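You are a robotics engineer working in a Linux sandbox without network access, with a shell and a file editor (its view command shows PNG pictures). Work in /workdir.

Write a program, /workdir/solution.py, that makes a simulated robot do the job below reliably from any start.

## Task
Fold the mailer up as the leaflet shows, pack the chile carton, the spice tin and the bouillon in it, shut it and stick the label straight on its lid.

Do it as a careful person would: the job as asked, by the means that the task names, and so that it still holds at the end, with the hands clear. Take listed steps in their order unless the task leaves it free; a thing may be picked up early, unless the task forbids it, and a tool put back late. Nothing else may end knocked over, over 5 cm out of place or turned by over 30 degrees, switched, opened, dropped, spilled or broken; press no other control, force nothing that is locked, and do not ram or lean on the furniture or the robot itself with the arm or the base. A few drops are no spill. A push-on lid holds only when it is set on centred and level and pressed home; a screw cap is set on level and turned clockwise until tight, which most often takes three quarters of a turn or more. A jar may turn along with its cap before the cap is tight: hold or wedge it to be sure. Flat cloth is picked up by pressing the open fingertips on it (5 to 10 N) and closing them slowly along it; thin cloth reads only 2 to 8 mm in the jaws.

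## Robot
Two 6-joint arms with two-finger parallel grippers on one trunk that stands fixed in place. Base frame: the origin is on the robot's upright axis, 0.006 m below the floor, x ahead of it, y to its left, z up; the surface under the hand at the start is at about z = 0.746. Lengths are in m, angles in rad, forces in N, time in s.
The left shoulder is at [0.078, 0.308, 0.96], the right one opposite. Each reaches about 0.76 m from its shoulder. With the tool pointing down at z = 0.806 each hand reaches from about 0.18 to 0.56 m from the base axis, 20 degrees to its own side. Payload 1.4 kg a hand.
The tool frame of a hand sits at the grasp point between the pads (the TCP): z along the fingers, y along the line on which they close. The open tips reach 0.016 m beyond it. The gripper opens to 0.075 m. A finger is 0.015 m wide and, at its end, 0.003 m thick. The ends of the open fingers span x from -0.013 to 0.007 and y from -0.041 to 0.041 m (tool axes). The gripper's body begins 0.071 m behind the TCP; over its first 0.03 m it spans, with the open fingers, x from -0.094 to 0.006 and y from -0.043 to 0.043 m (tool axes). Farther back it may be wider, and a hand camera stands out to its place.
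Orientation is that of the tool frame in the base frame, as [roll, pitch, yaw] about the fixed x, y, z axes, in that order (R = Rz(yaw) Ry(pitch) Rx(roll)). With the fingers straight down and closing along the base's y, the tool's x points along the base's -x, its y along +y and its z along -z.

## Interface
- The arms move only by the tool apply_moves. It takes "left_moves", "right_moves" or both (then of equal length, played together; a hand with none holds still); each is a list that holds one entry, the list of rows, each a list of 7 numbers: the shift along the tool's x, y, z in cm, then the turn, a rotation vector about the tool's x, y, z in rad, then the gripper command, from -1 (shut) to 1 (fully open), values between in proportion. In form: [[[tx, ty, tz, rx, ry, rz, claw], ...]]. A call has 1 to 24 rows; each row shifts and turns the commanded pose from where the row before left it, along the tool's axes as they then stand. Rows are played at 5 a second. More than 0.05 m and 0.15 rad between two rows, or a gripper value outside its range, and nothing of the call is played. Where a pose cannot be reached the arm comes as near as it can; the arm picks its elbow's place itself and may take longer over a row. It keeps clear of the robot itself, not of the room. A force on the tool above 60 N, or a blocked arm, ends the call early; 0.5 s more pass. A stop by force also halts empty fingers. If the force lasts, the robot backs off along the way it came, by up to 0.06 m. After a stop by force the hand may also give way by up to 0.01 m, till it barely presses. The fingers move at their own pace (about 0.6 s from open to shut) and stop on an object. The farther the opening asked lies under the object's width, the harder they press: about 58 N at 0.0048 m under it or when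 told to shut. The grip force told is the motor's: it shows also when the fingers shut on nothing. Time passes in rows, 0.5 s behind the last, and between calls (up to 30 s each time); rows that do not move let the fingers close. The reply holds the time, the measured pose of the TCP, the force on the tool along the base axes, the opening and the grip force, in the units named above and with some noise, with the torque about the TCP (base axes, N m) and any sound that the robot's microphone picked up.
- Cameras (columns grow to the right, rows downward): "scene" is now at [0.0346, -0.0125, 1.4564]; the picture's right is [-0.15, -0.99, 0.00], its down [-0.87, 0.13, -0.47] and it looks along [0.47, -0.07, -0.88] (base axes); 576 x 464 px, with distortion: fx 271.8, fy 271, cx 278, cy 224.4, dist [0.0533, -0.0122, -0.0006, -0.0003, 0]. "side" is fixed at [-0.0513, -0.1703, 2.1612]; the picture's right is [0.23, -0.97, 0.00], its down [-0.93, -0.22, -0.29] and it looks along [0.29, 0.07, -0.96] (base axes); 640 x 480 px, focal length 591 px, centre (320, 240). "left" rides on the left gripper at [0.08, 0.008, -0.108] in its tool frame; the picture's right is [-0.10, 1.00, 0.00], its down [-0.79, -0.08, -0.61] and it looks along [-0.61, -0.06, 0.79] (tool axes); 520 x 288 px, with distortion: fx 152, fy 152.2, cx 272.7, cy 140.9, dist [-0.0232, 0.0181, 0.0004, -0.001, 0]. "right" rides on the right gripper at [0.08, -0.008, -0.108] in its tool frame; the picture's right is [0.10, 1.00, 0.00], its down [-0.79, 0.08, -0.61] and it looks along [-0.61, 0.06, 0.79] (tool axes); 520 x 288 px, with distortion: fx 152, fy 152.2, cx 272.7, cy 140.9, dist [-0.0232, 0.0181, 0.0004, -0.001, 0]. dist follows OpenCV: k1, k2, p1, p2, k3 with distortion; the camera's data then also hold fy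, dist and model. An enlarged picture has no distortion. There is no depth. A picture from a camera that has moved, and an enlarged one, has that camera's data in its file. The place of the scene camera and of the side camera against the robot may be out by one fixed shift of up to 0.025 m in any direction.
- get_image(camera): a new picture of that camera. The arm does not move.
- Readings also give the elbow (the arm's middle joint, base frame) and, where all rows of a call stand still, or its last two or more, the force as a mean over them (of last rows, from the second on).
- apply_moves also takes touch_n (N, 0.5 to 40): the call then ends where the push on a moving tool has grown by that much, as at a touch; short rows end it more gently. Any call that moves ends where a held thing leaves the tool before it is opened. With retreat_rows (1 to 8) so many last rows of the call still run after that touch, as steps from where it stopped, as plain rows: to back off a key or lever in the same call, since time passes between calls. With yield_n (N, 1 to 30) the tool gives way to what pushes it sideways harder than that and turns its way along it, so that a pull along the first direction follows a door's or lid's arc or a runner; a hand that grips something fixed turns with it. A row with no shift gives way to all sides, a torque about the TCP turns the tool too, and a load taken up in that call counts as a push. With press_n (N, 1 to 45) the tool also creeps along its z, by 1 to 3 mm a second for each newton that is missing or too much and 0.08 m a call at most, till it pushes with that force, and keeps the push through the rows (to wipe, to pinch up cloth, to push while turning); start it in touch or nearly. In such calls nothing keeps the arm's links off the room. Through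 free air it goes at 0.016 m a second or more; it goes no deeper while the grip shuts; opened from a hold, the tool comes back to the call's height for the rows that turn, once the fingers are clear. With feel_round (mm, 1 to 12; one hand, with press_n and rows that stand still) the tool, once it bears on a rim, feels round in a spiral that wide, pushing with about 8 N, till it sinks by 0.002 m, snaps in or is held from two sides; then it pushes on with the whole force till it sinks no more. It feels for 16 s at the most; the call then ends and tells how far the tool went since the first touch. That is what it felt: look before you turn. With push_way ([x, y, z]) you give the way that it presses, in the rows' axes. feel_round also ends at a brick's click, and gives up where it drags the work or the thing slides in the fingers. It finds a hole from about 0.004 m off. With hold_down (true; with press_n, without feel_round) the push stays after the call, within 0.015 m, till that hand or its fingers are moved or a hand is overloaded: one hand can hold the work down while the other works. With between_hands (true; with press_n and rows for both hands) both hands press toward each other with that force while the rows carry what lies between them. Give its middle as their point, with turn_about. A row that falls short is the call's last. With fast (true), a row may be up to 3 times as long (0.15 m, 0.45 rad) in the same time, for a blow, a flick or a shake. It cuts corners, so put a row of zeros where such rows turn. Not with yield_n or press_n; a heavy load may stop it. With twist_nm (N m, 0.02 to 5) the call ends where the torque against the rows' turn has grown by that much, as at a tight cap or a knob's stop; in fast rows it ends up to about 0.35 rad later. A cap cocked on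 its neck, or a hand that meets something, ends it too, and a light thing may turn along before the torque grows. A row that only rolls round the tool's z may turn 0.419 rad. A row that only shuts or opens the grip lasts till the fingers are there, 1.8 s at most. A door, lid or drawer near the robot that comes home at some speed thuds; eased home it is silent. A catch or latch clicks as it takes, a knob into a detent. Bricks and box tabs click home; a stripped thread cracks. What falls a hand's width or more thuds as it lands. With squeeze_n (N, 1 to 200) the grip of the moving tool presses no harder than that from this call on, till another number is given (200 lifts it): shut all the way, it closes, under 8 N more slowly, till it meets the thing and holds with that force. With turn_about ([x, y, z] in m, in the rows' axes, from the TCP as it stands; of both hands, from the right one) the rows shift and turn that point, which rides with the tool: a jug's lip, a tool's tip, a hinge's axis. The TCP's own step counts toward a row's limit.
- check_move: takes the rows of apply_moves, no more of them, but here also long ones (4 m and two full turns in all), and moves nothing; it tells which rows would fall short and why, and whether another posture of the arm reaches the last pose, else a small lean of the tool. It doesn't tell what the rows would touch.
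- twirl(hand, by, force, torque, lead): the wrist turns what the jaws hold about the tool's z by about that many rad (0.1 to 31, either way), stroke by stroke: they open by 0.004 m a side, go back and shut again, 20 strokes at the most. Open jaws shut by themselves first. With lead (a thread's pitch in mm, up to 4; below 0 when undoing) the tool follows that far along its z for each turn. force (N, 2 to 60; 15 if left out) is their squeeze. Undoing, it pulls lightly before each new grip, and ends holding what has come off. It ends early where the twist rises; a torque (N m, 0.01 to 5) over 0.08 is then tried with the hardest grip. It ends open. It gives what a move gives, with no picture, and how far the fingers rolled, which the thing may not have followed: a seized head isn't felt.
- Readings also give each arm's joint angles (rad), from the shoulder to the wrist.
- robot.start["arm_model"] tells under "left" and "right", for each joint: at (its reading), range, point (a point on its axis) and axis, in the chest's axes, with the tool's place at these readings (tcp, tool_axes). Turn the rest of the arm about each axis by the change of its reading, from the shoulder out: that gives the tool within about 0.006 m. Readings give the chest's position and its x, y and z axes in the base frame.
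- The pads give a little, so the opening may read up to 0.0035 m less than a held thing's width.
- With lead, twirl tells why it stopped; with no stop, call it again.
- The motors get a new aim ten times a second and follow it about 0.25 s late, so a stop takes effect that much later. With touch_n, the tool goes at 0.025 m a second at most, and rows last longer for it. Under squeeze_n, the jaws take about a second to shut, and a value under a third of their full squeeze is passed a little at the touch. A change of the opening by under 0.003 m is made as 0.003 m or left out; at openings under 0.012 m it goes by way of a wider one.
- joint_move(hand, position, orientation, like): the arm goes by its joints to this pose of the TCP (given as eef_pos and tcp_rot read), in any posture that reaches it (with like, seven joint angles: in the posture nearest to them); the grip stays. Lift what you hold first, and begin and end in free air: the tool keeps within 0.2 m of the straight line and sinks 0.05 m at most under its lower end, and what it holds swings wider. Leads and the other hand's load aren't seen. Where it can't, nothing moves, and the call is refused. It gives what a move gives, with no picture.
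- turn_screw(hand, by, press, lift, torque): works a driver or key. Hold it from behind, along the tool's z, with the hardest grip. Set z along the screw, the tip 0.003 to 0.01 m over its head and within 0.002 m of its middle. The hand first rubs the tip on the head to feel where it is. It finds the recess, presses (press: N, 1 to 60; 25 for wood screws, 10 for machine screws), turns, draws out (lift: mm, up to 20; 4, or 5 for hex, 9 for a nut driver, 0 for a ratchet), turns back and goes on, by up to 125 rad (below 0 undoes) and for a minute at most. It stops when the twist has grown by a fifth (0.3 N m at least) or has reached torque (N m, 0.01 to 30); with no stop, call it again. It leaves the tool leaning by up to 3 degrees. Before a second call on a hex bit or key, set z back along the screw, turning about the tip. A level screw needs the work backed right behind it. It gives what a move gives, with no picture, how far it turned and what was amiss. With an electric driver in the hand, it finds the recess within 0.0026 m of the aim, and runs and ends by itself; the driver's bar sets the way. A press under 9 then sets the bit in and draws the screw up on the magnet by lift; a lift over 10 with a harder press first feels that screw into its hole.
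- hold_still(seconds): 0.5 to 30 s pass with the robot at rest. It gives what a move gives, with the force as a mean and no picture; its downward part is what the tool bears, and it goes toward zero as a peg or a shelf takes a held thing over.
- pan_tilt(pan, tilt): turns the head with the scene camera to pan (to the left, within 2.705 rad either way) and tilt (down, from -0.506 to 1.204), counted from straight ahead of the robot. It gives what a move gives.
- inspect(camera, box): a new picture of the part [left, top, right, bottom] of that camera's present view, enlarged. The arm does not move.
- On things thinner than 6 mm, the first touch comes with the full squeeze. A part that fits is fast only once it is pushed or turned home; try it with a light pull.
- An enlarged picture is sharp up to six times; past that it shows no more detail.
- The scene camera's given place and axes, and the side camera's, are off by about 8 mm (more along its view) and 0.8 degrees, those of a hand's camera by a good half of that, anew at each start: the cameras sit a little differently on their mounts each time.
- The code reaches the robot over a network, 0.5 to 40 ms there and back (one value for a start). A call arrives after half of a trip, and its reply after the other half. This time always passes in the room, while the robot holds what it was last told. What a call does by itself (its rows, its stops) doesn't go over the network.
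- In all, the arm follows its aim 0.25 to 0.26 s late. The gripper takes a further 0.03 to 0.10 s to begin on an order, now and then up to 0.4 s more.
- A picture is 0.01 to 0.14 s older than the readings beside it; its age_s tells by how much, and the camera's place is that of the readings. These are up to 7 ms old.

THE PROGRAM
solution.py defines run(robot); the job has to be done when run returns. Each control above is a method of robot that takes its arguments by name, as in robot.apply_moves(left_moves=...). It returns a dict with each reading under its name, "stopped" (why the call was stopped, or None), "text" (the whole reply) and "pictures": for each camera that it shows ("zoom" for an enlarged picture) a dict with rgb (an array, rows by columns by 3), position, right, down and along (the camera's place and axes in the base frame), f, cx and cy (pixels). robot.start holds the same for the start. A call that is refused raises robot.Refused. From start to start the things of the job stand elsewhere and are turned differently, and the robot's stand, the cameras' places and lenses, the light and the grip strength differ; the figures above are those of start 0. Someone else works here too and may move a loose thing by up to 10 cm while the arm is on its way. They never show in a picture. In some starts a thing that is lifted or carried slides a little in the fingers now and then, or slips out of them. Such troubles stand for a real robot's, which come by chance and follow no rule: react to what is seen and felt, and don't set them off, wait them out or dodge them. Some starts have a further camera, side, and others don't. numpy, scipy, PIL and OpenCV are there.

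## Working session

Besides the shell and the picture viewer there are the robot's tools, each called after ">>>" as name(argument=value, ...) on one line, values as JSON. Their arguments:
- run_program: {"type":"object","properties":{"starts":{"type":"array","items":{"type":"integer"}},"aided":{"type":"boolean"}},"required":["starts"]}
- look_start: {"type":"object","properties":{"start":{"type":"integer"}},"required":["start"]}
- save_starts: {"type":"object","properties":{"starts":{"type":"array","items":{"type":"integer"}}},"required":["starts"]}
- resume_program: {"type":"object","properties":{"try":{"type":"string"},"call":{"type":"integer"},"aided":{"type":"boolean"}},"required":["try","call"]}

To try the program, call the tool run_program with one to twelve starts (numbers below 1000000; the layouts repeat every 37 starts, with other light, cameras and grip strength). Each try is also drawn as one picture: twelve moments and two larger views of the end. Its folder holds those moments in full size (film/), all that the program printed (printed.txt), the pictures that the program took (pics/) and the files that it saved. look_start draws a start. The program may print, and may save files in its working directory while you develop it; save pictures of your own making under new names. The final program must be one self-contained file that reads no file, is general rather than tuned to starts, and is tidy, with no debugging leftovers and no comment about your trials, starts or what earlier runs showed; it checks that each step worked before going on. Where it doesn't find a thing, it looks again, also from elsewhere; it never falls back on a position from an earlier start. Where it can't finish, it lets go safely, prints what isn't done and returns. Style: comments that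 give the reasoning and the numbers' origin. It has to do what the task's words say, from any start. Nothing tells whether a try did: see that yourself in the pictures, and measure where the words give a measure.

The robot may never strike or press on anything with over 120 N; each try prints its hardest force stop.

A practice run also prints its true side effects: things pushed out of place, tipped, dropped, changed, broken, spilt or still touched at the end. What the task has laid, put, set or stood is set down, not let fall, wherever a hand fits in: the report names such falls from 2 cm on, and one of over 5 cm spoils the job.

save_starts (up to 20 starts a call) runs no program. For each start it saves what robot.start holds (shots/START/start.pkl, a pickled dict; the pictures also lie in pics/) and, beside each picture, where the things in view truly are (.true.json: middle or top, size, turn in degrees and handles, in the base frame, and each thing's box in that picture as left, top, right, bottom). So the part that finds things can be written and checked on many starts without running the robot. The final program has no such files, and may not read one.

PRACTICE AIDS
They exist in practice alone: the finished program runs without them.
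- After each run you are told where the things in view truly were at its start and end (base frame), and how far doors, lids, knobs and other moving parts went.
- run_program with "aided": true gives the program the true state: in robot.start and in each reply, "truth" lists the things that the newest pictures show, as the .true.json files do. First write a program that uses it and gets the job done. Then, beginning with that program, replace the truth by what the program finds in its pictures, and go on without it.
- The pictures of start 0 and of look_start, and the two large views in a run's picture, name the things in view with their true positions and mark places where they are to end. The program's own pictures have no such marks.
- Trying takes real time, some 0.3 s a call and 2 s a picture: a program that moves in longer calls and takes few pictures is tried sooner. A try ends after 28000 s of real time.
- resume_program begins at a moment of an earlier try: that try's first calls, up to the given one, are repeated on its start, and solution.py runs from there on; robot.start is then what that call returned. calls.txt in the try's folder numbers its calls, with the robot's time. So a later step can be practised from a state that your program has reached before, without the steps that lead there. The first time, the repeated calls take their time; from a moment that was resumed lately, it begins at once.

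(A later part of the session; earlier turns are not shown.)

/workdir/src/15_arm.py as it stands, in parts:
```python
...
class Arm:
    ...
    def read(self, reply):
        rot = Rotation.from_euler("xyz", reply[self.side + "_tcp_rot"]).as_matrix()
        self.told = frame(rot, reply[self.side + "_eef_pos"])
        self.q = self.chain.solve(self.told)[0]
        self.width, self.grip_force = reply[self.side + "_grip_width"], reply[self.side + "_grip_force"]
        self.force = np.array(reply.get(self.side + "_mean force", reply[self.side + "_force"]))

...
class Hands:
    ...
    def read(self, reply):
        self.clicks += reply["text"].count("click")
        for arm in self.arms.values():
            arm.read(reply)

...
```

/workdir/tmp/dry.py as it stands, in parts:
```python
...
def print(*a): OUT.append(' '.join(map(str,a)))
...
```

```bash
cd /workdir && sed -n '/def grip/,/def rub/p' src/45_move.py; cat runs/103_start82/printed.txt | head -20
```

```text
    def grip(self, arm, force):
        arm.claw, arm.holding = -1.0, True
        self.move(arm, [Step(arm.goal, rows=5)], squeeze_n=force)

    def clasp(self, arm, width):
        """Grip a carton lightly. Under a limit on their squeeze the fingers close in jumps of 3 or 4 mm, and a carton cracks
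        when a jump ends nearly 3 mm deep in it. So they jump again and again, each time from 2 mm over where they got to."""
        def aim(opening, rows, squeeze):
            arm.claw = claw_for(opening)
            return self.hands.move({arm: Step(arm.goal, rows=rows)}, rest=0, squeeze_n=squeeze)

        arm.holding = True
        for _ in range(9):
            start = min(arm.width + 2 * MM, width + 5 * MM)     # a carton that lies askew is up to 3 mm wider
            aim(start + 7 * MM, 3, 2)
            aim(start, 3, 200)
            stopped = aim(start - 2.4 * MM, 8, 2)
            # It may yet come square between the fingers, so a barely touching grip does only if it is square already.
            firm = arm.grip_force > 3.2 or arm.width > start - 2.4 * MM or arm.width < width + 0.4 * MM
            if firm and not stopped and 1.8 < arm.grip_force < 15 and arm.width < width + 3.5 * MM:
                break

    def release(self, arm, steps):
        """Open the fingers, and only then lift the limit on their squeeze, which makes them slow and inexact."""
        self.hands.move({arm: steps}, rest=0)
        self.hands.move({arm: Step(arm.goal)}, rest=0, squeeze_n=200)
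        arm.holding = False

    def wait(self, seconds):
        self.hands.robot.hold_still(seconds=seconds)


While trying to pack the bouillon: the fingers have missed the bouillon.
                                                                                                                                                                                                                                                                                                                                                                                                                                                                                                                                                                                                                                                                                                                                                                                                                                                                                                                                                                                                                                                                                                                                                                                                                                                                                                                                                                                                                                                                                                                                                                                                                                                                                                                                                                                                                                                                                                                                                                                                                                                                                                                                                                                                                                                                                                      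                                                                                                                                                                                                                                                                                                                                                                                                                                                                                                                                                                                                                                                                                                                                                                                                                  
```

```bash
cd /workdir && n=$(grep -n "missed the bouillon" runs/103_start82/log.txt | cut -d: -f1); sed -n "$((n-42)),$((n+28))p" runs/103_start82/log.txt | cut -c1-130; sed -n '/^def picked_up/,/^def /p' src/49_packs.py
```

```text
514 picked_up r344,-153,5 e0,-3,-1 f0,-1,1 |
515 picked_up r344,-153,5 e0,-3,-1 f0,-1,1 |
516 picked_up r344,-153,5 e0,-3,-1 f0,-1,1 w45.4/2 |
517 picked_up r344,-153,30 e0,5,0 f0,0,-2 w45.4/2 | BOU241,-295,779/14/1
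518 set_aside travel | BOU324,-334,775/-35/1
519 set_aside r377,-67,4 e0,0,0 f1,0,2 w45.4/3 | BOU322,-331,754/-37/0
520 set_aside r377,-67,4 e0,-1,-1 f0,0,2 |
521 set_aside r377,-67,4 e0,-1,-1 f0,0,1 |
522 set_aside r377,-67,89 e3,5,-2 f0,0,0 |
527 recheck bouillon None True 0.97 err 1,-1,0/0
529 recheck bouillon right True 0.97 err 3,-2,0/0
530 picked_up r377,-66,25 e-2,-5,-5 f0,0,1 |
534 picked_up r377,-66,5 e-1,-5,-2 f0,-2,5 |
535 picked_up r377,-66,10 e0,6,3 f0,0,-2 |
536 picked_up r377,-66,10 e0,5,3 f0,0,-2 |
537 picked_up r377,-66,10 e0,5,3 f0,0,-1 | BOU322,-330,754/-37/0
538 picked_up r377,-66,10 e0,5,3 f0,0,-2 | BOU323,-329,754/-37/0
539 picked_up r377,-66,10 e0,5,3 f0,0,-2 |
540 picked_up r377,-66,10 e0,5,3 f-1,0,-2 |
541 picked_up r377,-66,10 e0,5,3 f0,0,-1 |
542 picked_up r377,-66,10 e0,5,3 f0,0,-2 |
543 picked_up r377,-66,10 e0,5,3 f0,0,-2 |
544 picked_up r377,-66,10 e0,4,3 f0,0,-2 |
545 picked_up r377,-66,10 e0,4,3 f0,0,-2 |
546 picked_up r377,-66,10 e0,4,3 f0,0,-2 |
547 picked_up r377,-66,10 e0,4,3 f0,0,-2 | BOU324,-329,754/-37/0
548 picked_up r377,-66,10 e0,4,3 f0,0,-2 |
549 picked_up r377,-66,10 e0,4,3 f0,0,-2 |
!! 550 picked_up heard: crack
550 picked_up r377,-66,10 e0,4,3 f0,0,-2 | BOU323,-329,754/-37/0
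551 picked_up r377,-66,10 e0,4,3 f0,0,-2 |
552 picked_up r377,-66,10 e0,4,3 f0,0,-1 |
553 picked_up r377,-66,10 e0,4,3 f0,0,-1 |
554 picked_up r377,-66,10 e0,4,3 f0,0,-2 |
555 picked_up r377,-66,10 e0,4,3 f0,0,-1 |
556 picked_up r377,-66,10 e0,4,3 f0,0,-2 |
557 picked_up r377,-66,10 e0,4,3 f0,0,-2 |
558 picked_up r377,-66,10 e0,4,3 f0,0,-2 |
559 picked_up r377,-66,10 e0,4,3 f0,0,-2 |
560 picked_up r377,-66,10 e0,4,3 f0,0,-2 |
561 picked_up r377,-66,10 e0,4,3 f0,0,-2 |
562 picked_up r377,-66,10 e0,4,3 f0,0,-1 |
>> While trying to pack the bouillon: the fingers have missed the bouillon.
563 insist r377,-66,10 e0,4,3 f0,0,-2 |
564 insist r377,-66,10 e0,4,3 f0,0,-2 |
565 insist r377,-66,95 e0,8,4 f0,-1,-2 |
570 recheck bouillon None True 0.84 err 1,0,0/-3
572 recheck bouillon right True 0.83 err 4,-1,0/-1
573 picked_up r374,-64,25 e1,-2,-2 f0,0,1 |
575 picked_up r374,-64,5 e-1,-5,-2 f-1,-3,10 |
576 picked_up r374,-64,14 e-2,5,1 f1,0,-1 |
577 picked_up r374,-64,14 e-2,4,0 f0,0,-1 |
578 picked_up r374,-64,14 e-2,4,0 f0,0,-2 |
579 picked_up r374,-64,14 e-2,4,0 f0,0,-2 | BOU324,-329,754/-37/0
580 picked_up r374,-64,14 e-2,4,1 f0,0,-2 |
581 picked_up r374,-64,14 e-2,4,1 f0,0,-1 |
582 picked_up r374,-64,14 e-2,3,0 f1,0,-2 | BOU324,-328,754/-37/0
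583 picked_up r374,-64,14 e-2,3,1 f0,0,-2 |
584 picked_up r374,-64,14 e-2,3,1 f0,0,-1 |
585 picked_up r374,-64,14 e-2,3,1 f0,0,-1 |
586 picked_up r374,-64,14 e-1,3,1 f0,0,-2 |
587 picked_up r374,-64,14 e-1,3,1 f0,0,-2 |
588 picked_up r374,-64,14 e-1,3,1 f0,0,-2 |
589 picked_up r374,-64,14 e-1,3,1 f0,0,-1 |
590 picked_up r374,-64,14 e-1,3,1 f0,0,-1 |
591 picked_up r374,-64,14 e-1,3,1 f0,0,-1 | BOU325,-328,754/-38/0
592 picked_up r374,-64,14 e-1,3,1 f0,0,-1 |
593 picked_up r374,-64,14 e-1,3,1 f0,0,-2 |
594 picked_up r374,-64,14 e-1,3,1 f0,-1,-2 | BOU325,-327,754/-38/0
595 picked_up r374,-64,14 e-1,3,1 f0,0,-1 |
596 picked_up r374,-64,14 e-1,3,1 f0,0,-1 |
def picked_up(job, name, pick):
    """Take a pack, and give the hand's pose against it. After trouble on the way it is put back, if it is still held."""
    def is_held():
        return arm.grip_force > 1.2 and abs(arm.width - 2 * pack.half[1]) < 0.008

    arm, pack = pick.arm, job.room.things[name]
    above, at, lifted = pick.steps()
    job.travel(arm, above.pose, above.opening, rest=2)
    if job.has_moved(name, arm):
        raise Trouble(f"the {name} has moved")
    # Going down reverses some joints, which shifts the hand: so it settles only just over the pack.
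    job.move(arm, [Step(shifted(at.pose, 0.02 * EZ), rows=2)])
    job.hands.settle(arm, within=2 * MM)
    job.move(arm, [at])
    # Fingertips that bear on the table would stick to it under so light a squeeze; the arm gives 1.5 mm to the newton.
    job.move(arm, [Step(shifted(at.pose, np.clip(1.5 * (arm.force[2] - 1.5), 0, 9) * MM * EZ), rows=2)], rest=0)
    if name == "spice tin":
        job.grip(arm, 10)
    else:
        job.clasp(arm, 2 * pack.half[1])
    if not is_held():
        raise Trouble(f"the fingers have missed the {name}")
    del job.room.things[name]
    try:
        job.move(arm, [lifted])
        arm.load = carry(inverse(at.pose) @ pack.pose, np.sign(BALL) * (pack.half + 6 * MM))
        yield pack_grip(pack, pick.settings["back"], pick.settings["skew"])
    except Trouble:
        job.hands.move({arm: Step(arm.goal, rows=5)})
        if is_held() and arm.pose[2, 3] > at.pose[2, 3] + 0.01:
            job.travel(arm, above.pose)
            job.move(arm, [at])
        raise
    finally:
        arm.load = NO_LOAD


def bare_table(job, arm):
```

```bash
cd /workdir && n=$(grep -n "== packing" runs/103_start70/log.txt | cut -d: -f1); sed -n "$n,\$p" runs/103_start70/log.txt | grep -n "lid[0-9-]\|w[0-9]\|look\|==\|>>" | cut -c1-170 | head -90
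```

```text
1:== packing call 789 t1302 cpu194
4:793 by_front_wall r25,-66,36 e1,0,-8 f0,0,0 w2.2/36 | CAR406,192,758/-179/0 TIN407,140,757/-180/0 BOU411,82,757/-1/0
5:794 by_front_wall r26,-66,28 e2,-2,-5 f1,-2,21 w2.2/35 | CAR406,192,757/-179/0 BOU411,82,756/-1/0
6:796 look 0.97 0.1,2.2/0.0
7:801 play l-149,22,155 e3,0,0 f2,-2,0 | MAI405,136,747/-89/0 TIN408,140,757/-180/0 lid-2.8 Lw89
10:805 insist r26,-67,113 e-3,3,-5 f0,0,-1 | lid-1.5
13:813 by_front_wall l-60,-66,36 e1,-1,-3 f0,0,2 w2.2/35 | MAI404,136,747/-89/0 CAR406,191,757/-179/0 TIN407,140,757/-180/0
14:814 by_front_wall l-59,-67,33 e-2,-2,-2 f-3,-2,21 w2.2/36 | MAI404,135,747/-89/0 BOU411,82,757/-1/0
17:819 play r55,71,224 e-2,-1,-2 f1,-2,0 w2.2/30 |
18:822 play r109,35,211 e0,1,-4 f-1,2,-1 | BOU411,81,756/-1/0 lid-3.6 tuck64
19:824 attempt travel | lid-0.7
20:826 look 0.98 -1.0,1.5/-0.0 Lw89-6
23:829 play r126,67,145 e-1,0,-3 f1,-1,1 w2.2/31 | BOU411,81,756/-1/0
24:832 play r158,13,165 e-3,2,0 f-1,2,-1 | CAR406,190,757/-179/0 TIN407,139,757/-180/0 Rw37
25:835 look 0.98 Lw89-6
26:840 play r150,22,155 e2,1,-2 f-1,2,-1 | MAI407,137,747/-87/0 CAR407,192,757/-177/0 TIN410,141,757/-178/0 BOU415,83,756/1/0 lid-6 Rw85
27:841 attempt travel | BOU415,83,757/1/0 lid-1.4
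31:849 look 0.98 -0.1,1.6/0.0
35:854 by_front_wall l-54,-66,36 e1,-3,-1 f0,0,1 w2.5/36 | MAI404,137,747/-87/0 CAR405,193,758/-177/0 TIN408,141,757/-177/0 BOU413,83,757/2/0
36:855 by_front_wall l-53,-69,35 e-2,-2,-2 f-1,-1,19 w2.5/36 | CAR405,192,757/-177/0
37:862 play r150,24,155 e0,2,-3 f-1,2,0 | MAI404,137,747/-86/0 CAR405,193,757/-176/0 BOU414,83,756/2/0 lid-7 Rw96
38:863 attempt travel | lid-1.4
42:== lid_flaps call 871 t1526 cpu216
46:883 guided l-10,37,192 e-3,-1,-2 f0,3,2 r1,-71,44 e-1,-1,-2 f2,-2,1 | MAI405,138,747/-86/0 BOU415,84,756/2/0 lid8 tuck89
47:884 guided l-10,3,166 e-3,0,0 f0,2,4 r1,-71,44 e-1,-1,-2 f2,-2,1 | lid21 tuck102
48:885 guided l-10,-9,154 e-3,-1,1 f0,2,4 r1,-71,44 e-1,-1,-2 f2,-2,1 | lid28
49:886 guided l-10,-19,140 e-2,2,3 f0,1,4 r1,-71,44 e-1,-1,-2 f2,-2,1 | MAI408,137,747/-86/0 CAR409,192,757/-176/0 TIN413,141,757/-177/0 BOU419,83,756/2/0 lid36 tuck105
55:895 guided l-10,-24,126 e-4,-3,1 f0,0,4 w44.5/2 r6,71,44 e3,8,-6 f-2,7,-1 | MAI410,136,747/-88/0 CAR413,191,757/-178/0 TIN415,140,757/-179/0 BOU419,82,756/0/0 lid45 tu
56:896 guided l-9,-21,127 e-4,-4,-4 f-1,-5,4 w44.5/2 r6,65,44 e3,14,-4 f-3,7,-1 | MAI411,136,747/-89/0 CAR414,191,757/-179/0 TIN416,140,757/-179/0 BOU419,81,756/0/0 lid47
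59:899 guided l-6,-17,126 e-7,-10,-10 f-1,-2,5 r6,53,44 e5,22,-1 f-2,7,-1 | MAI407,135,747/-91/0 CAR414,190,757/180/0 lid51 tuck120 Rw94
60:900 guided l-6,-17,126 e-7,-10,-11 f-1,-3,5 w42.8/2 r6,50,44 e5,23,-1 f-2,8,-1 | TIN413,140,757/179/0 BOU415,81,756/-2/0
61:901 guided l-6,-20,116 e-8,-9,-8 f-1,0,3 w42.8/2 r6,50,44 e5,23,-1 f-1,7,0 | CAR414,190,757/179/0 lid55
62:902 guided l-6,-24,107 e-8,-7,-7 f-1,-1,3 w41.2/2 r6,50,44 e5,23,-1 f-1,7,-1 | CAR413,190,757/179/0 lid60 tuck125
63:903 guided l-6,-28,97 e-8,-5,-9 f-1,-3,6 w41.2/3 r6,50,44 e5,23,-1 f-1,7,0 | lid67
64:904 guided l-6,-32,88 e-9,0,-5 f-1,-3,5 w42.8/2 r6,50,44 e5,23,-1 f-1,7,0 | MAI407,136,747/-91/0 lid70 tuck128
65:905 guided l-5,-38,86 e-10,3,-3 f0,1,1 w42.8/2 r6,50,44 e3,21,0 f-1,6,0 | MAI405,137,747/-91/0 CAR412,191,757/179/0 TIN412,141,757/179/0 BOU414,82,756/-2/0
66:906 guided l-4,-41,83 e-11,6,-1 f-1,0,3 w42.8/2 r6,50,44 e2,21,0 f-2,6,0 | MAI404,137,747/-91/0 CAR411,191,757/179/0 TIN411,141,757/179/0 BOU413,82,756/-2/0
67:907 guided l-3,-44,81 e-12,8,-1 f-1,-1,4 w43.1/3 r6,50,44 e2,21,0 f-1,6,0 |
68:908 guided l-10,-52,83 e-4,-6,-6 f0,-1,3 r6,71,44 e1,-1,-2 f3,-5,1 | MAI392,135,747/-89/0 CAR397,189,757/-179/0 TIN399,139,757/-179/0 BOU402,80,756/-1/0 lid80 tuck98
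69:909 guided l-10,-64,63 e-2,2,5 f-2,-1,14 r6,71,44 e1,-1,-2 f3,-5,1 | MAI394,134,747/-89/0 CAR399,189,757/-178/0 TIN400,138,757/-179/0 BOU404,80,756/0/0 lid88 tuck91
72:913 guided l-10,-64,113 e-4,-5,-6 f0,0,-1 r6,71,44 e1,-1,-2 f3,-5,1 | TIN400,138,757/-179/0 BOU404,80,756/0/0 lid81 tuck97
76:921 look 0.94 lid81+4 tuck97+17
80:>> Trying once more: could not shut the lid.
```

```bash
cd /workdir && ls runs/103_start82 | grep -v "^look" | head -30; sed -n 506,556p runs/103_start82/calls.txt | cut -c1-60,150-330 | head -12; n=$(grep -n "^500 " runs/103_start82/log.txt | head -1 | cut -d: -f1); grep -n "picked_up" runs/103_start82/log.txt | sed -n 1,70p | cut -c1-110 | awk 'NR>25'; grep "picked_up" runs/103_start82/log.txt | tail -12 | cut -c1-120
```

```text
back_wall.pkl
calls.txt
ears.pkl
film
film.png
front_wall.pkl
getting_ready.pkl
labelling.pkl
lags.pkl
lid_flaps.pkl
log.txt
packing.pkl
pics
printed.txt
s01.png
shutting.pkl
sides.pkl
solution.py
506 882.5 s apply_moves
507 884.6 s apply_moves
508 885.9 s apply_moves
509 887.3 s apply_moves
510 889.4 s apply_moves
511 890.7 s apply_moves
512 891.8 s apply_moves
513 893.9 s apply_moves
514 895.2 s apply_moves
515 896.6 s apply_moves
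516 898.7 s apply_moves
517 900.2 s apply_moves
248:440 picked_up l-483,84,5 e2,1,-1 f1,-1,1 |
249:441 picked_up l-483,84,5 e2,1,-1 f1,-1,2 w51.4/2 | CAR479,519,755/-3/0
250:442 picked_up l-483,84,30 e3,-2,-2 f0,0,-2 w51.4/3 | CAR476,519,777/-3/1
266:467 picked_up l-437,-58,25 e5,-1,-1 f0,1,1 |
267:469 picked_up l-437,-58,5 e1,-3,-1 f0,0,2 |
268:470 picked_up l-437,-58,5 e1,-3,-1 f0,0,1 |
269:471 picked_up l-437,-58,5 e1,-2,-1 f0,0,2 w48.2/7 | TIN339,478,754/35/0
270:472 picked_up l-437,-58,30 e2,-2,-1 f0,-1,-3 w48.2/7 | TIN339,478,779/35/0
286:499 picked_up r344,-153,25 e-1,-1,-3 f1,0,1 |
287:503 picked_up r344,-153,5 e0,-2,0 f0,0,1 |
288:504 picked_up r344,-153,5 e0,-2,0 f0,0,1 |
289:505 picked_up r344,-153,5 e-1,-3,-1 f0,0,1 |
290:506 picked_up r344,-153,5 e0,-3,-1 f0,0,1 |
291:507 picked_up r344,-153,5 e0,-3,-1 f0,0,1 | BOU234,-296,754/15/0
292:508 picked_up r344,-153,5 e0,-3,-1 f0,0,1 |
293:509 picked_up r344,-153,5 e0,-3,-1 f0,-1,1 |
294:510 picked_up r344,-153,5 e0,-3,-1 f0,-1,1 |
295:511 picked_up r344,-153,5 e0,-3,-1 f0,-1,1 |
296:512 picked_up r344,-153,5 e0,-3,-1 f0,-1,1 |
297:513 picked_up r344,-153,5 e0,-3,-1 f0,0,1 | BOU234,-296,754/14/0
298:514 picked_up r344,-153,5 e0,-3,-1 f0,-1,1 |
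299:515 picked_up r344,-153,5 e0,-3,-1 f0,-1,1 |
300:516 picked_up r344,-153,5 e0,-3,-1 f0,-1,1 w45.4/2 |
301:517 picked_up r344,-153,30 e0,5,0 f0,0,-2 w45.4/2 | BOU241,-295,779/14/1
309:530 picked_up r377,-66,25 e-2,-5,-5 f0,0,1 |
310:534 picked_up r377,-66,5 e-1,-5,-2 f0,-2,5 |
311:535 picked_up r377,-66,10 e0,6,3 f0,0,-2 |
312:536 picked_up r377,-66,10 e0,5,3 f0,0,-2 |
313:537 picked_up r377,-66,10 e0,5,3 f0,0,-1 | BOU322,-330,754/-37/0
314:538 picked_up r377,-66,10 e0,5,3 f0,0,-2 | BOU323,-329,754/-37/0
315:539 picked_up r377,-66,10 e0,5,3 f0,0,-2 |
316:540 picked_up r377,-66,10 e0,5,3 f-1,0,-2 |
317:541 picked_up r377,-66,10 e0,5,3 f0,0,-1 |
318:542 picked_up r377,-66,10 e0,5,3 f0,0,-2 |
319:543 picked_up r377,-66,10 e0,5,3 f0,0,-2 |
320:544 picked_up r377,-66,10 e0,4,3 f0,0,-2 |
321:545 picked_up r377,-66,10 e0,4,3 f0,0,-2 |
322:546 picked_up r377,-66,10 e0,4,3 f0,0,-2 |
323:547 picked_up r377,-66,10 e0,4,3 f0,0,-2 | BOU324,-329,754/-37/0
324:548 picked_up r377,-66,10 e0,4,3 f0,0,-2 |
325:549 picked_up r377,-66,10 e0,4,3 f0,0,-2 |
326:!! 550 picked_up heard: crack
327:550 picked_up r377,-66,10 e0,4,3 f0,0,-2 | BOU323,-329,754/-37/0
328:551 picked_up r377,-66,10 e0,4,3 f0,0,-2 |
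329:552 picked_up r377,-66,10 e0,4,3 f0,0,-1 |
593 picked_up r374,-64,14 e-1,3,1 f0,0,-2 |
594 picked_up r374,-64,14 e-1,3,1 f0,-1,-2 | BOU325,-327,754/-38/0
595 picked_up r374,-64,14 e-1,3,1 f0,0,-1 |
596 picked_up r374,-64,14 e-1,3,1 f0,0,-1 |
597 picked_up r374,-64,14 e-1,3,1 f0,0,-1 |
598 picked_up r374,-64,14 e-1,3,1 f0,0,-1 |
599 picked_up r374,-64,14 e-1,3,1 f0,0,-1 |
600 picked_up r374,-64,14 e-1,3,1 f0,0,-1 |
601 picked_up r374,-64,14 e-1,3,1 f0,0,-1 |
602 picked_up r374,-64,14 e-1,3,1 f0,-1,-1 |
603 picked_up r374,-64,14 e-1,3,0 f0,0,-2 | BOU326,-327,754/-40/0
604 picked_up r374,-64,30 e0,-1,-2 f-1,0,-3 w39.0/2 | BOU322,-328,767/-40/1
```

```bash
cd /workdir && cat src/15_arm.py
```

```text
# Every hand pose below is that of the middle of the fingers' end, in the tool's axes.
TIP = frame(pos=(1 * MM, 0, 16 * MM))

# A moving joint trails its command by about this much (rad), which is its friction over its stiffness.
FRICTION_LAG = np.array([4, 21, 12, 11, 13, 11]) * MM
STIFFNESS = np.array([80, 80, 80, 10, 10, 10])       # N m a rad, from the force readings when pressing on the table

# Expected size of each error of an arm: a shift and a turn of each of its six links (a joint's zero is the
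# turn about its axis), joint zeros, play, sag per N m of gravity, and the shift and turn of the camera's mount.
ERROR_SIZES = np.concatenate([np.tile([0.0015] * 3 + [0.008] * 3, 6), [0.015, 0.015, 0.02, 0.04, 0.04, 0.04],
                              [0.003] * 6, [1e-6, 0.0015, 0.0015, 0.008, 0.008, 1e-6], [0.004] * 3 + [0.008] * 3])
MOUNT_ERROR = slice(54, 60)
NO_LOAD = np.zeros((0, 3))


class Arm:
    """What is known of one arm: its errors, its last reading and the command it holds."""

    def __init__(self, side, start):
        self.side = side
        self.sign = 1 if side == "right" else -1        # its side along the mailer's x
        self.chain = Chain(start["arm_model"][side], np.array(start["chest position"]))
        self.set_errors(np.zeros(len(ERROR_SIZES)))
        self.lag = FRICTION_LAG.copy()
        self.way = np.zeros(6)      # which way each joint was last driven, -1 to 1
        self.trim = np.zeros(6)     # what the readings asked to be added to the command in this posture
        self.push = np.zeros(3)     # the force (N) that the fingertips are to exert
        self.claw = 1.0
        self.holding = False
        self.load = NO_LOAD         # points on what it carries, in the hand's frame
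        self.mount = None           # its camera's told pose in the hand's frame
        self.read(start)
        self.adopt()

    def read(self, reply):
        rot = Rotation.from_euler("xyz", reply[self.side + "_tcp_rot"]).as_matrix()
        self.told = frame(rot, reply[self.side + "_eef_pos"])
        self.q = self.chain.solve(self.told)[0]
        self.width, self.grip_force = reply[self.side + "_grip_width"], reply[self.side + "_grip_force"]
        self.force = np.array(reply.get(self.side + "_mean force", reply[self.side + "_force"]))

    def adopt(self):
        """Take the measured pose as the commanded one, as the robot does after a stop."""
        self.command, self.aim, self.goal = self.told, self.q, self.pose
        self.way, self.trim, self.push = np.zeros(6), np.zeros(6), np.zeros(3)

    def set_errors(self, errors):
        self.errors = errors
        self.offsets = errors[36:42] + np.sum(errors[:36].reshape(6, 6)[:, 3:] * self.chain.axes, axis=1)
        self.bends = [frame(pos=point) @ small_pose(v) @ frame(pos=-point)
                      for point, v in zip(self.chain.points, errors[:36].reshape(6, 6))]

    def weight_torques(self, q):
        """Gravity's torque at each joint, from rough link masses (kg); the calibration scales it."""
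        tool, points, axes = self.chain.links(q)
        places = np.array([points[0], (points[1] + points[2]) / 2, (points[2] + points[3]) / 2, points[4],
                           carry(tool, self.chain.wrist), carry(tool, [-0.04, 0, -0.08])])
        masses = np.triu(np.tile([0, 1.4, 1.0, 0.45, 0.35, 0.7], (6, 1)))
        levers = masses @ places - masses.sum(1)[:, None] * points
        return 9.81 * (axes[:, 1] * levers[:, 0] - axes[:, 0] * levers[:, 1])

    def true_pose(self, q, way=0, torques=None):
        """Where the fingertips truly are at these joint readings."""
        zeros, play, sag = self.errors[36:54].reshape(3, 6)
        angles = q + zeros + play * way + sag * (self.weight_torques(q) if torques is None else torques)
        pose = np.eye(4)
        for bend, point, axis, angle in zip(self.bends, self.chain.points, self.chain.axes, angles - self.chain.zero):
            rot = turn(axis, angle)
            pose = pose @ bend @ frame(rot, point - rot @ point)
        return pose @ self.chain.tool @ TIP

    @property
    def pose(self):
        return self.true_pose(self.q, self.way)

    def angles_for(self, pose, way=0):
        """The joint readings at which the fingertips are truly at this pose, and their margin to the limits."""
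        nominal = pose @ inverse(TIP)
        for _ in range(3):
            q = self.chain.solve(nominal)[0]
            nominal = pose @ inverse(self.true_pose(q, way)) @ self.chain.pose(q)
        return self.chain.solve(nominal)

    def roughly(self, pose):
        """As angles_for, but quicker and to a degree or so: for planning."""
        q, margin = self.chain.solve(pose @ inverse(TIP))
        return q - self.offsets, margin

    def lead_for(self, q, push):
        """How far each joint's command has to lead for the fingertips to exert a force."""
        tool, points, axes = self.chain.links(q)
        return np.cross(axes, (tool @ TIP)[:3, 3] - points) @ push / STIFFNESS

    def row_to(self, q):
        """The row that brings the joints to q: each is led by its friction lag the way it is going."""
        self.way = np.clip(self.way + (q - self.aim) / 0.002, -1, 1)
        self.aim = q
        lead = self.lag * self.way + self.trim + self.lead_for(q, self.push)
        pose = self.chain.pose(np.clip(q + lead, *(self.chain.limits + (0.02, -0.02)).T))
        step, self.command = inverse(self.command) @ pose, pose
        spin = Rotation.from_matrix(step[:3, :3]).as_rotvec()
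        return [*map(float, 100 * step[:3, 3]), *map(float, spin), float(self.claw)]


def halves(row):
    """Two rows that together make this one."""
    shift, spin = np.array(row[:3]) / 2, np.array(row[3:6]) / 2
    later = Rotation.from_rotvec(-spin).apply(shift)
    return [[*map(float, part), *map(float, spin), row[6]] for part in (shift, later)]


def pointing(along, edge):
    """Tool axes with the fingers pointing along one direction and their straight edge (camera side) toward another."""
    z = unit(along)
    x = unit(edge - z * (z @ edge))
    return np.column_stack([x, np.cross(z, x), z])


def leaning(arm, out, back=0, spin=0):
    """Tool axes (in the mailer's) of a hand that leans to its own side and back toward the robot, in degrees.
    Its camera is on the robot's side; a spin of 90 brings that to the hand's own side."""
    return (turn(EY, arm.sign * out * DEG) @ turn(EX, back * DEG) @ turn(EZ, arm.sign * spin * DEG)
            @ pointing(-EZ, -EY))


def claw_for(opening):
    return float(np.clip(opening / 0.0375 - 1, -1, 1))


class Step:
    """A pose for the fingertips, the force (N) and the opening (m) they are to have there, and the fewest rows to it."""

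    def __init__(self, pose, push=None, opening=None, rows=1, folds=None):
        self.pose, self.push, self.opening, self.rows, self.folds = pose, push, opening, rows, folds

    def held(self, seconds):
        return [self, Step(self.pose, self.push, rows=round(5 * seconds), folds=self.folds)]


class Hands:
    """Moves both arms along paths of true fingertip poses."""

    def __init__(self, robot):
        self.robot = robot
        self.arms = {side: Arm(side, robot.start) for side in SIDES}
        self.left, self.right = self.arms["left"], self.arms["right"]
        self.clicks = 0

    def read(self, reply):
        self.clicks += reply["text"].count("click")
        for arm in self.arms.values():
            arm.read(reply)

    def play(self, rows, **options):
        try:
            reply = self.robot.apply_moves(**{arm.side + "_moves": [r] for arm, r in rows.items()}, **options)
        except self.robot.Refused as refusal:
            reply = self.robot.hold_still(seconds=0.5) | {"stopped": str(refusal)}
        self.read(reply)
        short = [arm for arm in rows if arm.side + " hand out of reach" in reply["text"]]
        for arm in self.arms.values() if reply["stopped"] else short:
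            self.restate(arm)
        return reply["stopped"] or ("out of reach" if short else None)

    def restate(self, arm):
        """After a stop or a row that fell short the robot's commanded pose is unknown: give it outright."""
        angles = Rotation.from_matrix(arm.told[:3, :3]).as_euler("xyz")
        arm.adopt()
        try:
            self.read(self.robot.joint_move(hand=arm.side, position=arm.told[:3, 3].tolist(), orientation=angles.tolist()))
        except self.robot.Refused:
            pass

    def move(self, paths, pace=0.025, by_joints=False, rest=2, **options):
        """Take each arm through its steps (equally many for each), at up to `pace` m a row; tell why it stopped."""
        paths = {arm: [s if isinstance(s, Step) else Step(s) for s in (path if isinstance(path, list) else [path])]
                 for arm, path in paths.items()}
        rows = {arm: [] for arm in paths}
        for steps in zip(*paths.values()):
            legs = [(arm, step, arm.angles_for(step.pose, arm.way)[0]) for arm, step in zip(paths, steps)]
            count = 1
            for arm, step, angles in legs:
                # A row may turn 0.15 rad; 0.1 leaves room for the friction leads changing sides.
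                gap = inverse(arm.goal) @ step.pose
                spin = max(np.linalg.norm(rotvec(gap[:3, :3])), *np.abs(angles - arm.aim))
                count = max(count, step.rows, np.linalg.norm(gap[:3, 3]) / pace, spin / 0.1)
            count = int(np.ceil(count))
            for arm, step, angles in legs:
                aim, push, claw = arm.aim, arm.push, arm.claw
                if np.allclose(step.pose, arm.goal):
                    angles = aim
                for t in np.arange(1, count + 1) / count:
                    if step.push is not None:
                        arm.push = push + t * (step.push - push)
                    if step.opening is not None:
                        arm.claw = claw + t * (claw_for(step.opening) - claw)
                    if by_joints or angles is aim:
                        rows[arm].append(arm.row_to(aim + t * (angles - aim)))
                    else:
                        rows[arm].append(arm.row_to(arm.angles_for(blend(arm.goal, step.pose, t), arm.way)[0]))
                arm.goal = step.pose
        for arm in rows:
            rows[arm] += [[0.0] * 6 + [float(arm.claw)]] * rest
        holds = {arm: Step(arm.goal, arm.push, rows=3) for arm in self.arms.values() if arm not in rows and arm.push.any()}
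        stopped = self.play_all(rows, **options)
        if stopped and holds:       # a stop also lets off the hand that stood still
            self.move(holds)
        return stopped

    def play_all(self, rows, **options):
        """Play any number of rows, halving those that are too long for one."""
        steps, todo = [], list(zip(*rows.values()))
        while todo:
            step = todo.pop(0)
            if all(np.linalg.norm(row[:3]) < 4.9 and np.linalg.norm(row[3:6]) < 0.148 for row in step):
                steps.append(step)
            else:
                todo[:0] = zip(*map(halves, step))
        for first in range(0, len(steps), 24):
            stopped = self.play(dict(zip(rows, map(list, zip(*steps[first:first + 24])))), **options)
            if stopped:
                return stopped
        return None

    def settle(self, *arms, within=0.8 * MM, tries=3):
        """In free air: correct the command by the readings until the fingertips are where they should be."""
        for _ in range(tries):
            off = [arm for arm in arms if np.linalg.norm(arm.pose[:3, 3] - arm.goal[:3, 3]) > within]
            if not off:
                return
            for arm in off:
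                error = arm.aim - arm.q
                moves = np.abs(error) > 0.0012
                onward = moves & (error * arm.way > 0)
                arm.trim = np.clip(np.where(onward, arm.trim + error, np.where(moves, 0, arm.trim)), -0.03, 0.03)
                arm.way = np.where(moves & ~onward, np.sign(error), arm.way)
            self.play_all({arm: [arm.row_to(arm.aim), arm.row_to(arm.aim)] for arm in off})
```

```bash
cd /workdir && cat > tmp/picks.py <<'E'
import re,sys,glob
# per clasp: reading height before and after the easing-off, number of rounds, final width/force
for f in sorted(glob.glob('runs/%s_start*/log.txt'%sys.argv[1])):
    L=[l for l in open(f) if ' picked_up ' in l and not l.startswith('!!') and 'travel' not in l]
    out=[];cur=[]
    for l in L:
        m=re.match(r'(\d+) picked_up ([lr])(-?\d+),(-?\d+),(-?\d+) e(-?\d+),(-?\d+),(-?\d+) f(-?\d+),(-?\d+),(-?\d+)( w\S+)?',l)
        if not m: continue
        n=int(m[1]); 
        if cur and n-cur[-1][0]>6: out.append(cur);cur=[]
        cur.append((n,int(m[5]),int(m[8]),int(m[11]),m[12] or ''))
    out.append(cur)
    print(f[14:-8],' | '.join(f"{c[1][1]}{c[1][2]:+d}f{c[1][3]}>{c[2][1]}{c[2][2]:+d}f{c[2][3]} n{(len(c)-4)//3}{c[-1][4]}" for c in out if len(c)>3))
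E
python3 tmp/picks.py 103; python3 tmp/picks.py 096
```

```text
65 5-1f1>5-1f1 n3 w51.9/4 | 5+0f1>5+0f1 n0 w48.5/10 | 5-1f2>5-2f0 n2 w51.9/5 | 5-2f4>8+0f-1 n0 w47.6/12 | 5-2f5>10+0f-1 n3 w45.7/4
70 5-2f1>5-2f1 n0 | 5-2f1>5-2f2 n0 w47.9/12 | 5+1f2>5+0f1 n0 w47.9/11 | 5+0f2>5+0f1 n2 w51.5/3 | 5+2f1>5+2f1 n0 w47.9/12 | 5-2f1>5-2f1 n3 w45.4/5 | 5-3f1>5-3f1 n3 w45.9/3
73 5-2f1>5-3f1 n0 w47.6/13 | 5-1f2>5-2f-1 n2 w52.2/2 | 5+2f1>5+2f1 n0 w47.6/12 | 5-1f3>7-1f-1 n3 w45.5/8
75 5-1f1>5-1f1 n0 w47.6/12 | 4-1f1>4-1f1 n6 w48.4/8 | 4+0f1>4-1f1 n0 w48.0/11 | 4+0f3>7-2f-1 n2 w46.4/4
80 5+2f1>5+2f1 n4 w51.6/8 | 5+0f1>5+0f1 n3 w51.6/9 | 5-2f2>5-2f1 n0 w47.8/13 | 5+1f1>5+1f1 n1 w47.3/4
81 5-1f1>5-1f1 n3 w51.0/3 | 5-1f1>5-1f1 n0 w47.6/12 | 5-2f3>7-1f-2 n4 w50.3/5 | 5+0f1>5+0f1 n0 w47.7/11 | 5+0f1>5+0f1 n3 w45.2/3
82 4+1f1>4+1f1 n3 w50.9/5 | 4+0f1>4+0f1 n0 w47.8/12 | 5+0f1>5+0f1 n2 w51.4/3 | 5-1f2>5-1f1 n0 w48.2/7 | 5+0f1>5+0f1 n4 w45.4/2 | 5-2f5>10+3f-2 n8 | 5-2f10>14+1f-1 n9 w39.0/2
83 5-2f1>5-2f1 n2 w51.8/2 | 5-1f2>5-1f0 n3 | 5-2f3>6+1f-2 n3 w51.7/4 | 5+1f1>5+1f1 n0 w48.1/12 | 5-3f3>6-2f-2 n4 w45.8/4 | 5-3f5>10+0f-2 n3 w45.7/4
84 5-2f2>5-3f3 n4 w51.2/3 | 5+2f1>5+2f1 n0 w48.0/14 | 5-1f1>5-1f1 n2 w51.5/2 | 5+4f1>5+4f1 n0 w47.7/14 | 5-1f2>5-1f-2 n2 w46.1/4 | 5-2f9>14+2f-2 n3 w45.1/4
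85 5+2f1>5+2f1 n3 w51.8/3 | 5-3f1>5-3f1 n0 w49.7/8 | 5-2f3>7-2f-2 n0 w47.9/10 | 5-2f2>6-3f1 n3 w45.7/9
86 5-2f2>5-2f2 n3 w51.1/5 | 5-1f1>5-1f1 n0 w47.9/12 | 5-1f7>13+2f-2 n3 w51.4/3 | 5+2f1>5+2f1 n0 w47.9/10 | 5+0f3>7-1f1 n2 w45.5/4
87 5-1f1>5-1f1 n3 w51.7/6 | 5+2f1>5+1f1 n0 w47.9/10 | 5-1f11>14+1f-2 n3 w51.7/4 | 5+3f1>5+3f1 n0 w47.8/10 | 5-1f1>5-1f1 n3 w46.1/4 | 5-2f2>5-2f1 n3 w46.5/4 | 5-2f5>9+3f-2 n3 w45.7/6
57 5+1f1>5+1f1 n1 w50.8/6 | 5-2f3>7-2f-1 n0 w47.9/11 | 5+1f1>5+1f1 n1 w45.5/3 | 5+1f1>5+1f1 n1 w45.2/4
65 5-1f2>5-1f1 n1 w51.5/9 | 5+1f1>5+1f1 n0 w48.3/12 | 5+0f1>5-1f2 n3 w51.9/6 | 5-1f7>13+3f-2 n0 w47.1/14 | 5-2f5>10+1f-2 n1 w45.6/6
70 5+0f1>5+0f1 n0 w47.9/11 | 5-1f1>5-1f1 n1 w51.0/8 | 5+0f1>5+0f1 n0 w47.9/11
71 5-2f1>5-2f1 n0 w47.6/14 | 5-2f1>5-2f1 n1 w51.4/2 | 5-2f6>11+3f-1 n1 w50.7/4 | 5+2f1>5+2f1 n0 | 5-1f1>5-1f1 n0 w47.6/14 | 5-2f6>11+2f-2 n1 w45.2/2
72 5-1f1>5-1f1 n0 w47.9/11 | 5+1f1>5+1f1 n1 w51.8/3 | 5+1f1>5+1f1 n1 w51.0/8 | 5-1f10>14+2f-2 n0 w47.3/12 | 5+0f1>5+0f1 n1 w45.1/8 | 5+1f1>5+1f1 n1 w45.6/3 | 5-1f1>5-1f2 n1 w45.4/4
73 5-2f1>5-2f1 n0 w47.6/12 | 5-1f3>6+0f-2 n3 | 5-2f5>9+1f-2 n3 | 5-1f6>11+2f-2 n3 | 5-1f4>8+1f-2 n3 | 5-1f3>7+1f-2 n3 | 5-2f4>9+2f-3 n3 | 5-1f2>6+0f-1 n3
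74 5+3f1>5+3f1 n1 w51.4/3 | 5+1f1>5+1f1 n0 w47.5/14 | 5-2f1>5-2f1 n1 w50.9/6 | 5-2f2>5-2f2 n0 w47.8/12 | 5-1f1>5-1f1 n1 w45.6/4 | 5-2f6>11+4f-2 n1 w45.4/5
75 5-1f1>5-1f1 n0 | 5-1f2>5-2f2 n1 | 5+15f5>10+12f-1 n3
76 5-1f1>5-1f1 n1 w51.7/4 | 5+2f1>5+2f1 n1 w51.4/8 | 5+0f2>5+0f1 n0 w47.9/12 | 5-1f2>5-1f-1 n1 w46.0/6 | 5+3f1>5+3f1 n1 w45.6/9
77 5+3f1>5+3f1 n0 w47.7/12 | 5+0f1>5+0f2 n1 w51.5/2 | 5-1f1>5-1f1 n0 w47.7/12 | 5-2f1>5-2f1 n1 w46.2/5 | 5-1f3>7-2f-2 n1 w45.3/6
78 5-1f2>5-1f1 n0 w47.8/12 | 5+0f1>5+0f1 n1 w51.0/7 | 5-2f2>5-2f1 n0 w47.8/12 | 5-2f1>5-2f1 n1 w45.2/10 | 5-2f5>10+4f-2 n1 w45.2/6
79 5+5f1>5+5f1 n0 w47.8/12 | 5-1f1>5-1f1 n1 w51.0/6 | 5-2f4>8+3f-2 n1 w51.0/4 | 5-1f1>5-1f1 n0 w47.8/14 | 5+0f1>5+0f2 n1 w45.1/7 | 5-2f4>9+0f-3 n1 w45.6/2
```

```bash
cd /workdir && tail -42 runs/103_start70/log.txt | sed 's/CAR[^ ]* //;s/TIN[^ ]* //;s/BOU[^ ]* //' | cut -c1-150; python3 - <<'E'
import pickle
exec(open('tmp/off.py').read())
E
ls runs/103_start70/film | tail -3
```

```text
875 tuck_in l-10,67,250 e0,-3,-3 f0,2,0 |
879 tuck_in l-10,67,220 e-1,-1,2 f2,5,2 |
882 guided r1,-71,44 e-1,-1,-1 f1,-2,2 | TIN409,142,757/-177/0
883 guided l-10,37,192 e-3,-1,-2 f0,3,2 r1,-71,44 e-1,-1,-2 f2,-2,1 | MAI405,138,747/-86/0 lid8 tuck89
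884 guided l-10,3,166 e-3,0,0 f0,2,4 r1,-71,44 e-1,-1,-2 f2,-2,1 | lid21 tuck102
885 guided l-10,-9,154 e-3,-1,1 f0,2,4 r1,-71,44 e-1,-1,-2 f2,-2,1 | lid28
886 guided l-10,-19,140 e-2,2,3 f0,1,4 r1,-71,44 e-1,-1,-2 f2,-2,1 | MAI408,137,747/-86/0 lid36 tuck105
887 guided l-10,-20,138 e-2,3,4 f-1,1,4 r1,-71,44 e-1,-1,-2 f2,-2,1 | MAI410,137,747/-86/0 BOU420,83,756/2/0
888 guided r1,-90,44 e1,0,-6 f-2,1,-1 |
plan r stop_finger x=6 out=49 back=5 spin=39 | label feeder:3 B:4 lid:8 (5s)
893 guided travel | B91
894 guided r6,71,44 e4,7,-7 f-3,7,-1 | MAI408,136,747/-87/0 BOU418,82,756/1/0
895 guided l-10,-24,126 e-4,-3,1 f0,0,4 w44.5/2 r6,71,44 e3,8,-6 f-2,7,-1 | MAI410,136,747/-88/0 lid45 tuck111
896 guided l-9,-21,127 e-4,-4,-4 f-1,-5,4 w44.5/2 r6,65,44 e3,14,-4 f-3,7,-1 | MAI411,136,747/-89/0 lid47 tuck113
897 guided l-8,-19,131 e-6,-7,-7 f-1,-4,1 r6,59,44 e4,17,-2 f-2,7,-1 | MAI409,136,747/-90/0 BOU417,81,756/-1/0
898 guided l-7,-17,135 e-7,-9,-9 f-1,-4,2 r6,55,44 e4,20,-2 f-2,7,-1 | MAI408,136,747/-90/0 BOU416,81,756/-2/0
899 guided l-6,-17,126 e-7,-10,-10 f-1,-2,5 r6,53,44 e5,22,-1 f-2,7,-1 | MAI407,135,747/-91/0 lid51 tuck120 Rw94
900 guided l-6,-17,126 e-7,-10,-11 f-1,-3,5 w42.8/2 r6,50,44 e5,23,-1 f-2,8,-1 | BOU415,81,756/-2/0
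901 guided l-6,-20,116 e-8,-9,-8 f-1,0,3 w42.8/2 r6,50,44 e5,23,-1 f-1,7,0 | lid55
902 guided l-6,-24,107 e-8,-7,-7 f-1,-1,3 w41.2/2 r6,50,44 e5,23,-1 f-1,7,-1 | lid60 tuck125
903 guided l-6,-28,97 e-8,-5,-9 f-1,-3,6 w41.2/3 r6,50,44 e5,23,-1 f-1,7,0 | lid67
904 guided l-6,-32,88 e-9,0,-5 f-1,-3,5 w42.8/2 r6,50,44 e5,23,-1 f-1,7,0 | MAI407,136,747/-91/0 lid70 tuck128
905 guided l-5,-38,86 e-10,3,-3 f0,1,1 w42.8/2 r6,50,44 e3,21,0 f-1,6,0 | MAI405,137,747/-91/0 BOU414,82,756/-2/0
906 guided l-4,-41,83 e-11,6,-1 f-1,0,3 w42.8/2 r6,50,44 e2,21,0 f-2,6,0 | MAI404,137,747/-91/0 BOU413,82,756/-2/0
907 guided l-3,-44,81 e-12,8,-1 f-1,-1,4 w43.1/3 r6,50,44 e2,21,0 f-1,6,0 |
908 guided l-10,-52,83 e-4,-6,-6 f0,-1,3 r6,71,44 e1,-1,-2 f3,-5,1 | MAI392,135,747/-89/0 lid80 tuck98
909 guided l-10,-64,63 e-2,2,5 f-2,-1,14 r6,71,44 e1,-1,-2 f3,-5,1 | MAI394,134,747/-89/0 lid88 tuck91
911 guided l-10,-64,63 e-2,2,5 f-2,-1,15 r6,71,44 e1,-1,-2 f3,-5,1 |
912 guided l-10,-64,63 e-1,2,5 f-2,-2,9 r6,71,44 e1,-1,-2 f3,-5,1 | BOU405,79,756/0/0
913 guided l-10,-64,113 e-4,-5,-6 f0,0,-1 r6,71,44 e1,-1,-2 f3,-5,1 | lid81 tuck97
914 guided r6,90,44 e-2,3,0 f2,-5,1 |
915 insist l-10,-64,143 e2,8,8 f-1,0,0 |
917 insist r6,90,74 e-1,0,-7 f-1,-1,-1 |
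921 look 0.94 lid81+4 tuck97+17
925 insist l0,-50,140 e0,3,1 f1,0,-2 | BOU404,79,756/0/0
933 insist l0,-50,140 e3,4,-1 f0,0,-2 | BOU404,80,756/0/0
941 insist l0,-50,140 e1,4,1 f-1,0,-1 | BOU404,79,756/0/0
>> Trying once more: could not shut the lid.
949 insist l0,-50,140 e3,4,1 f1,0,-2 |
957 insist l0,-50,140 e2,4,0 f0,0,-2 |
965 insist l0,-50,140 e2,3,1 f0,0,-2 |
FAIL Trouble('could not shut the lid') phases:3070 carry_out:2910 shutting:2704 keep_shut:2690 insist:1480
09_1339s.png
10_1566s.png
11_1750s.png
```

View /workdir/runs/103_start70/s01.png

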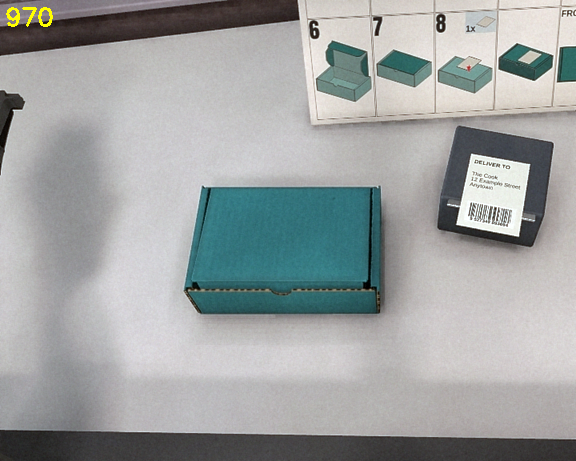

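```bash
cd /workdir && cat tmp/wings.py | head -30; python3 tmp/wings.py 103; grep -n "Rw\|Lw" runs/103_start70/log.txt | tail -8 | sed 's/CAR[^ ]* //;s/TIN[^ ]* //' | cut -c1-170
```

```text
import glob,re,sys,numpy as np
S={'CAR':(95,52),'TIN':(75,48),'BOU':(70,46)}
for d in sorted(glob.glob(f'runs/{sys.argv[1] if len(sys.argv)>1 else "08[3-9]"}_start*')):
    try: T=open(d+'/log.txt').read()
    except: continue
    if '== lid_flaps' not in T or '== packing' not in T: continue
    def ext(T):
        last=lambda k:[float(v) for v in re.findall(k+r'(-?\d+),(-?\d+),-?\d+/(-?\d+)',T)[-1]]
        m=last('MAI'); out=[]
        for k in S:
            p=last(k); a=np.radians(m[2]); x=(p[0]-m[0])*np.cos(a)+(p[1]-m[1])*np.sin(a); r=np.radians(p[2]-m[2])
            h=(abs(np.cos(r))*S[k][0]+abs(np.sin(r))*S[k][1])/2; out.append(f"{x-h:.0f}:{x+h:.0f}")
        return ' '.join(out)
    a=T.index('== packing'); b=T.index('== lid_flaps')
    seq=[]
    for l in T[a:b].split('\n'):
        m=re.match(r'\d+ play ([lr])(-?\d+),\d+,(\d+)',l)
        if m and abs(int(m[2]))>140 and int(m[3])>150:
            w=re.search(m[1].upper()+r'w(\d+)',l); seq.append(m[1]+(w[1] if w else '='))
        elif m and 'tuck' in l: seq.append('T')
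    print(d[5:].replace('_start','/'),ext(T[:a]),'|',*seq,'|','ok' if 'labelling' in T else 'X', T.count('tuck in the flap'))
103/65 -79:-25 -23:26 31:83 | l37 l92 T T r37 r88 | ok 0
103/70 -82:-30 -28:20 31:78 | l89 T r37 r85 r96 | X 0
103/73 -81:-27 -27:21 35:82 | l37 l90 T T T r37 r94 | ok 0
103/75 -80:-16 -29:27 28:79 | l37 l90 T r37 r91 | ok 0
103/80 -81:-29 -25:23 34:81 | l37 l90 T T r37 r90 | ok 0
103/81 -83:-29 -23:27 36:82 | l37 l89 T T r37 r91 | ok 0
103/82 -78:-26 -23:25 33:81 | l37 l92 T T r37 r92 | ok 0
103/83 -78:-26 -25:25 36:82 | l37 l90 T r37 r92 | ok 0
103/84 -80:-28 -22:28 28:76 | l37 l90 T r37 r94 | ok 0
103/85 -79:-22 -25:27 33:79 | l37 l90 T T r36 r89 | ok 0
103/86 -77:-22 -24:26 29:80 | l88 T r37 r88 | ok 0
103/87 -77:-24 -24:25 35:81 | l37 l92 T r36 r91 | ok 0
489:plan r pack_lowering lean=7 | lid:12 tuck:10 Rw:11 Rt:9 Ri:10 Rfe:4 Ro:3 (1s)
511:801 play l-149,22,155 e3,0,0 f2,-2,0 | MAI405,136,747/-89/0 lid-2.8 Lw89
524:826 look 0.98 -1.0,1.5/-0.0 Lw89-6
528:832 play r158,13,165 e-3,2,0 f-1,2,-1 | Rw37
529:835 look 0.98 Lw89-6
530:840 play r150,22,155 e2,1,-2 f-1,2,-1 | MAI407,137,747/-87/0 BOU415,83,756/1/0 lid-6 Rw85
541:862 play r150,24,155 e0,2,-3 f-1,2,0 | MAI404,137,747/-86/0 BOU414,83,756/2/0 lid-7 Rw96
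563:899 guided l-6,-17,126 e-7,-10,-10 f-1,-2,5 r6,53,44 e5,22,-1 f-2,7,-1 | MAI407,135,747/-91/0 lid51 tuck120 Rw94
```

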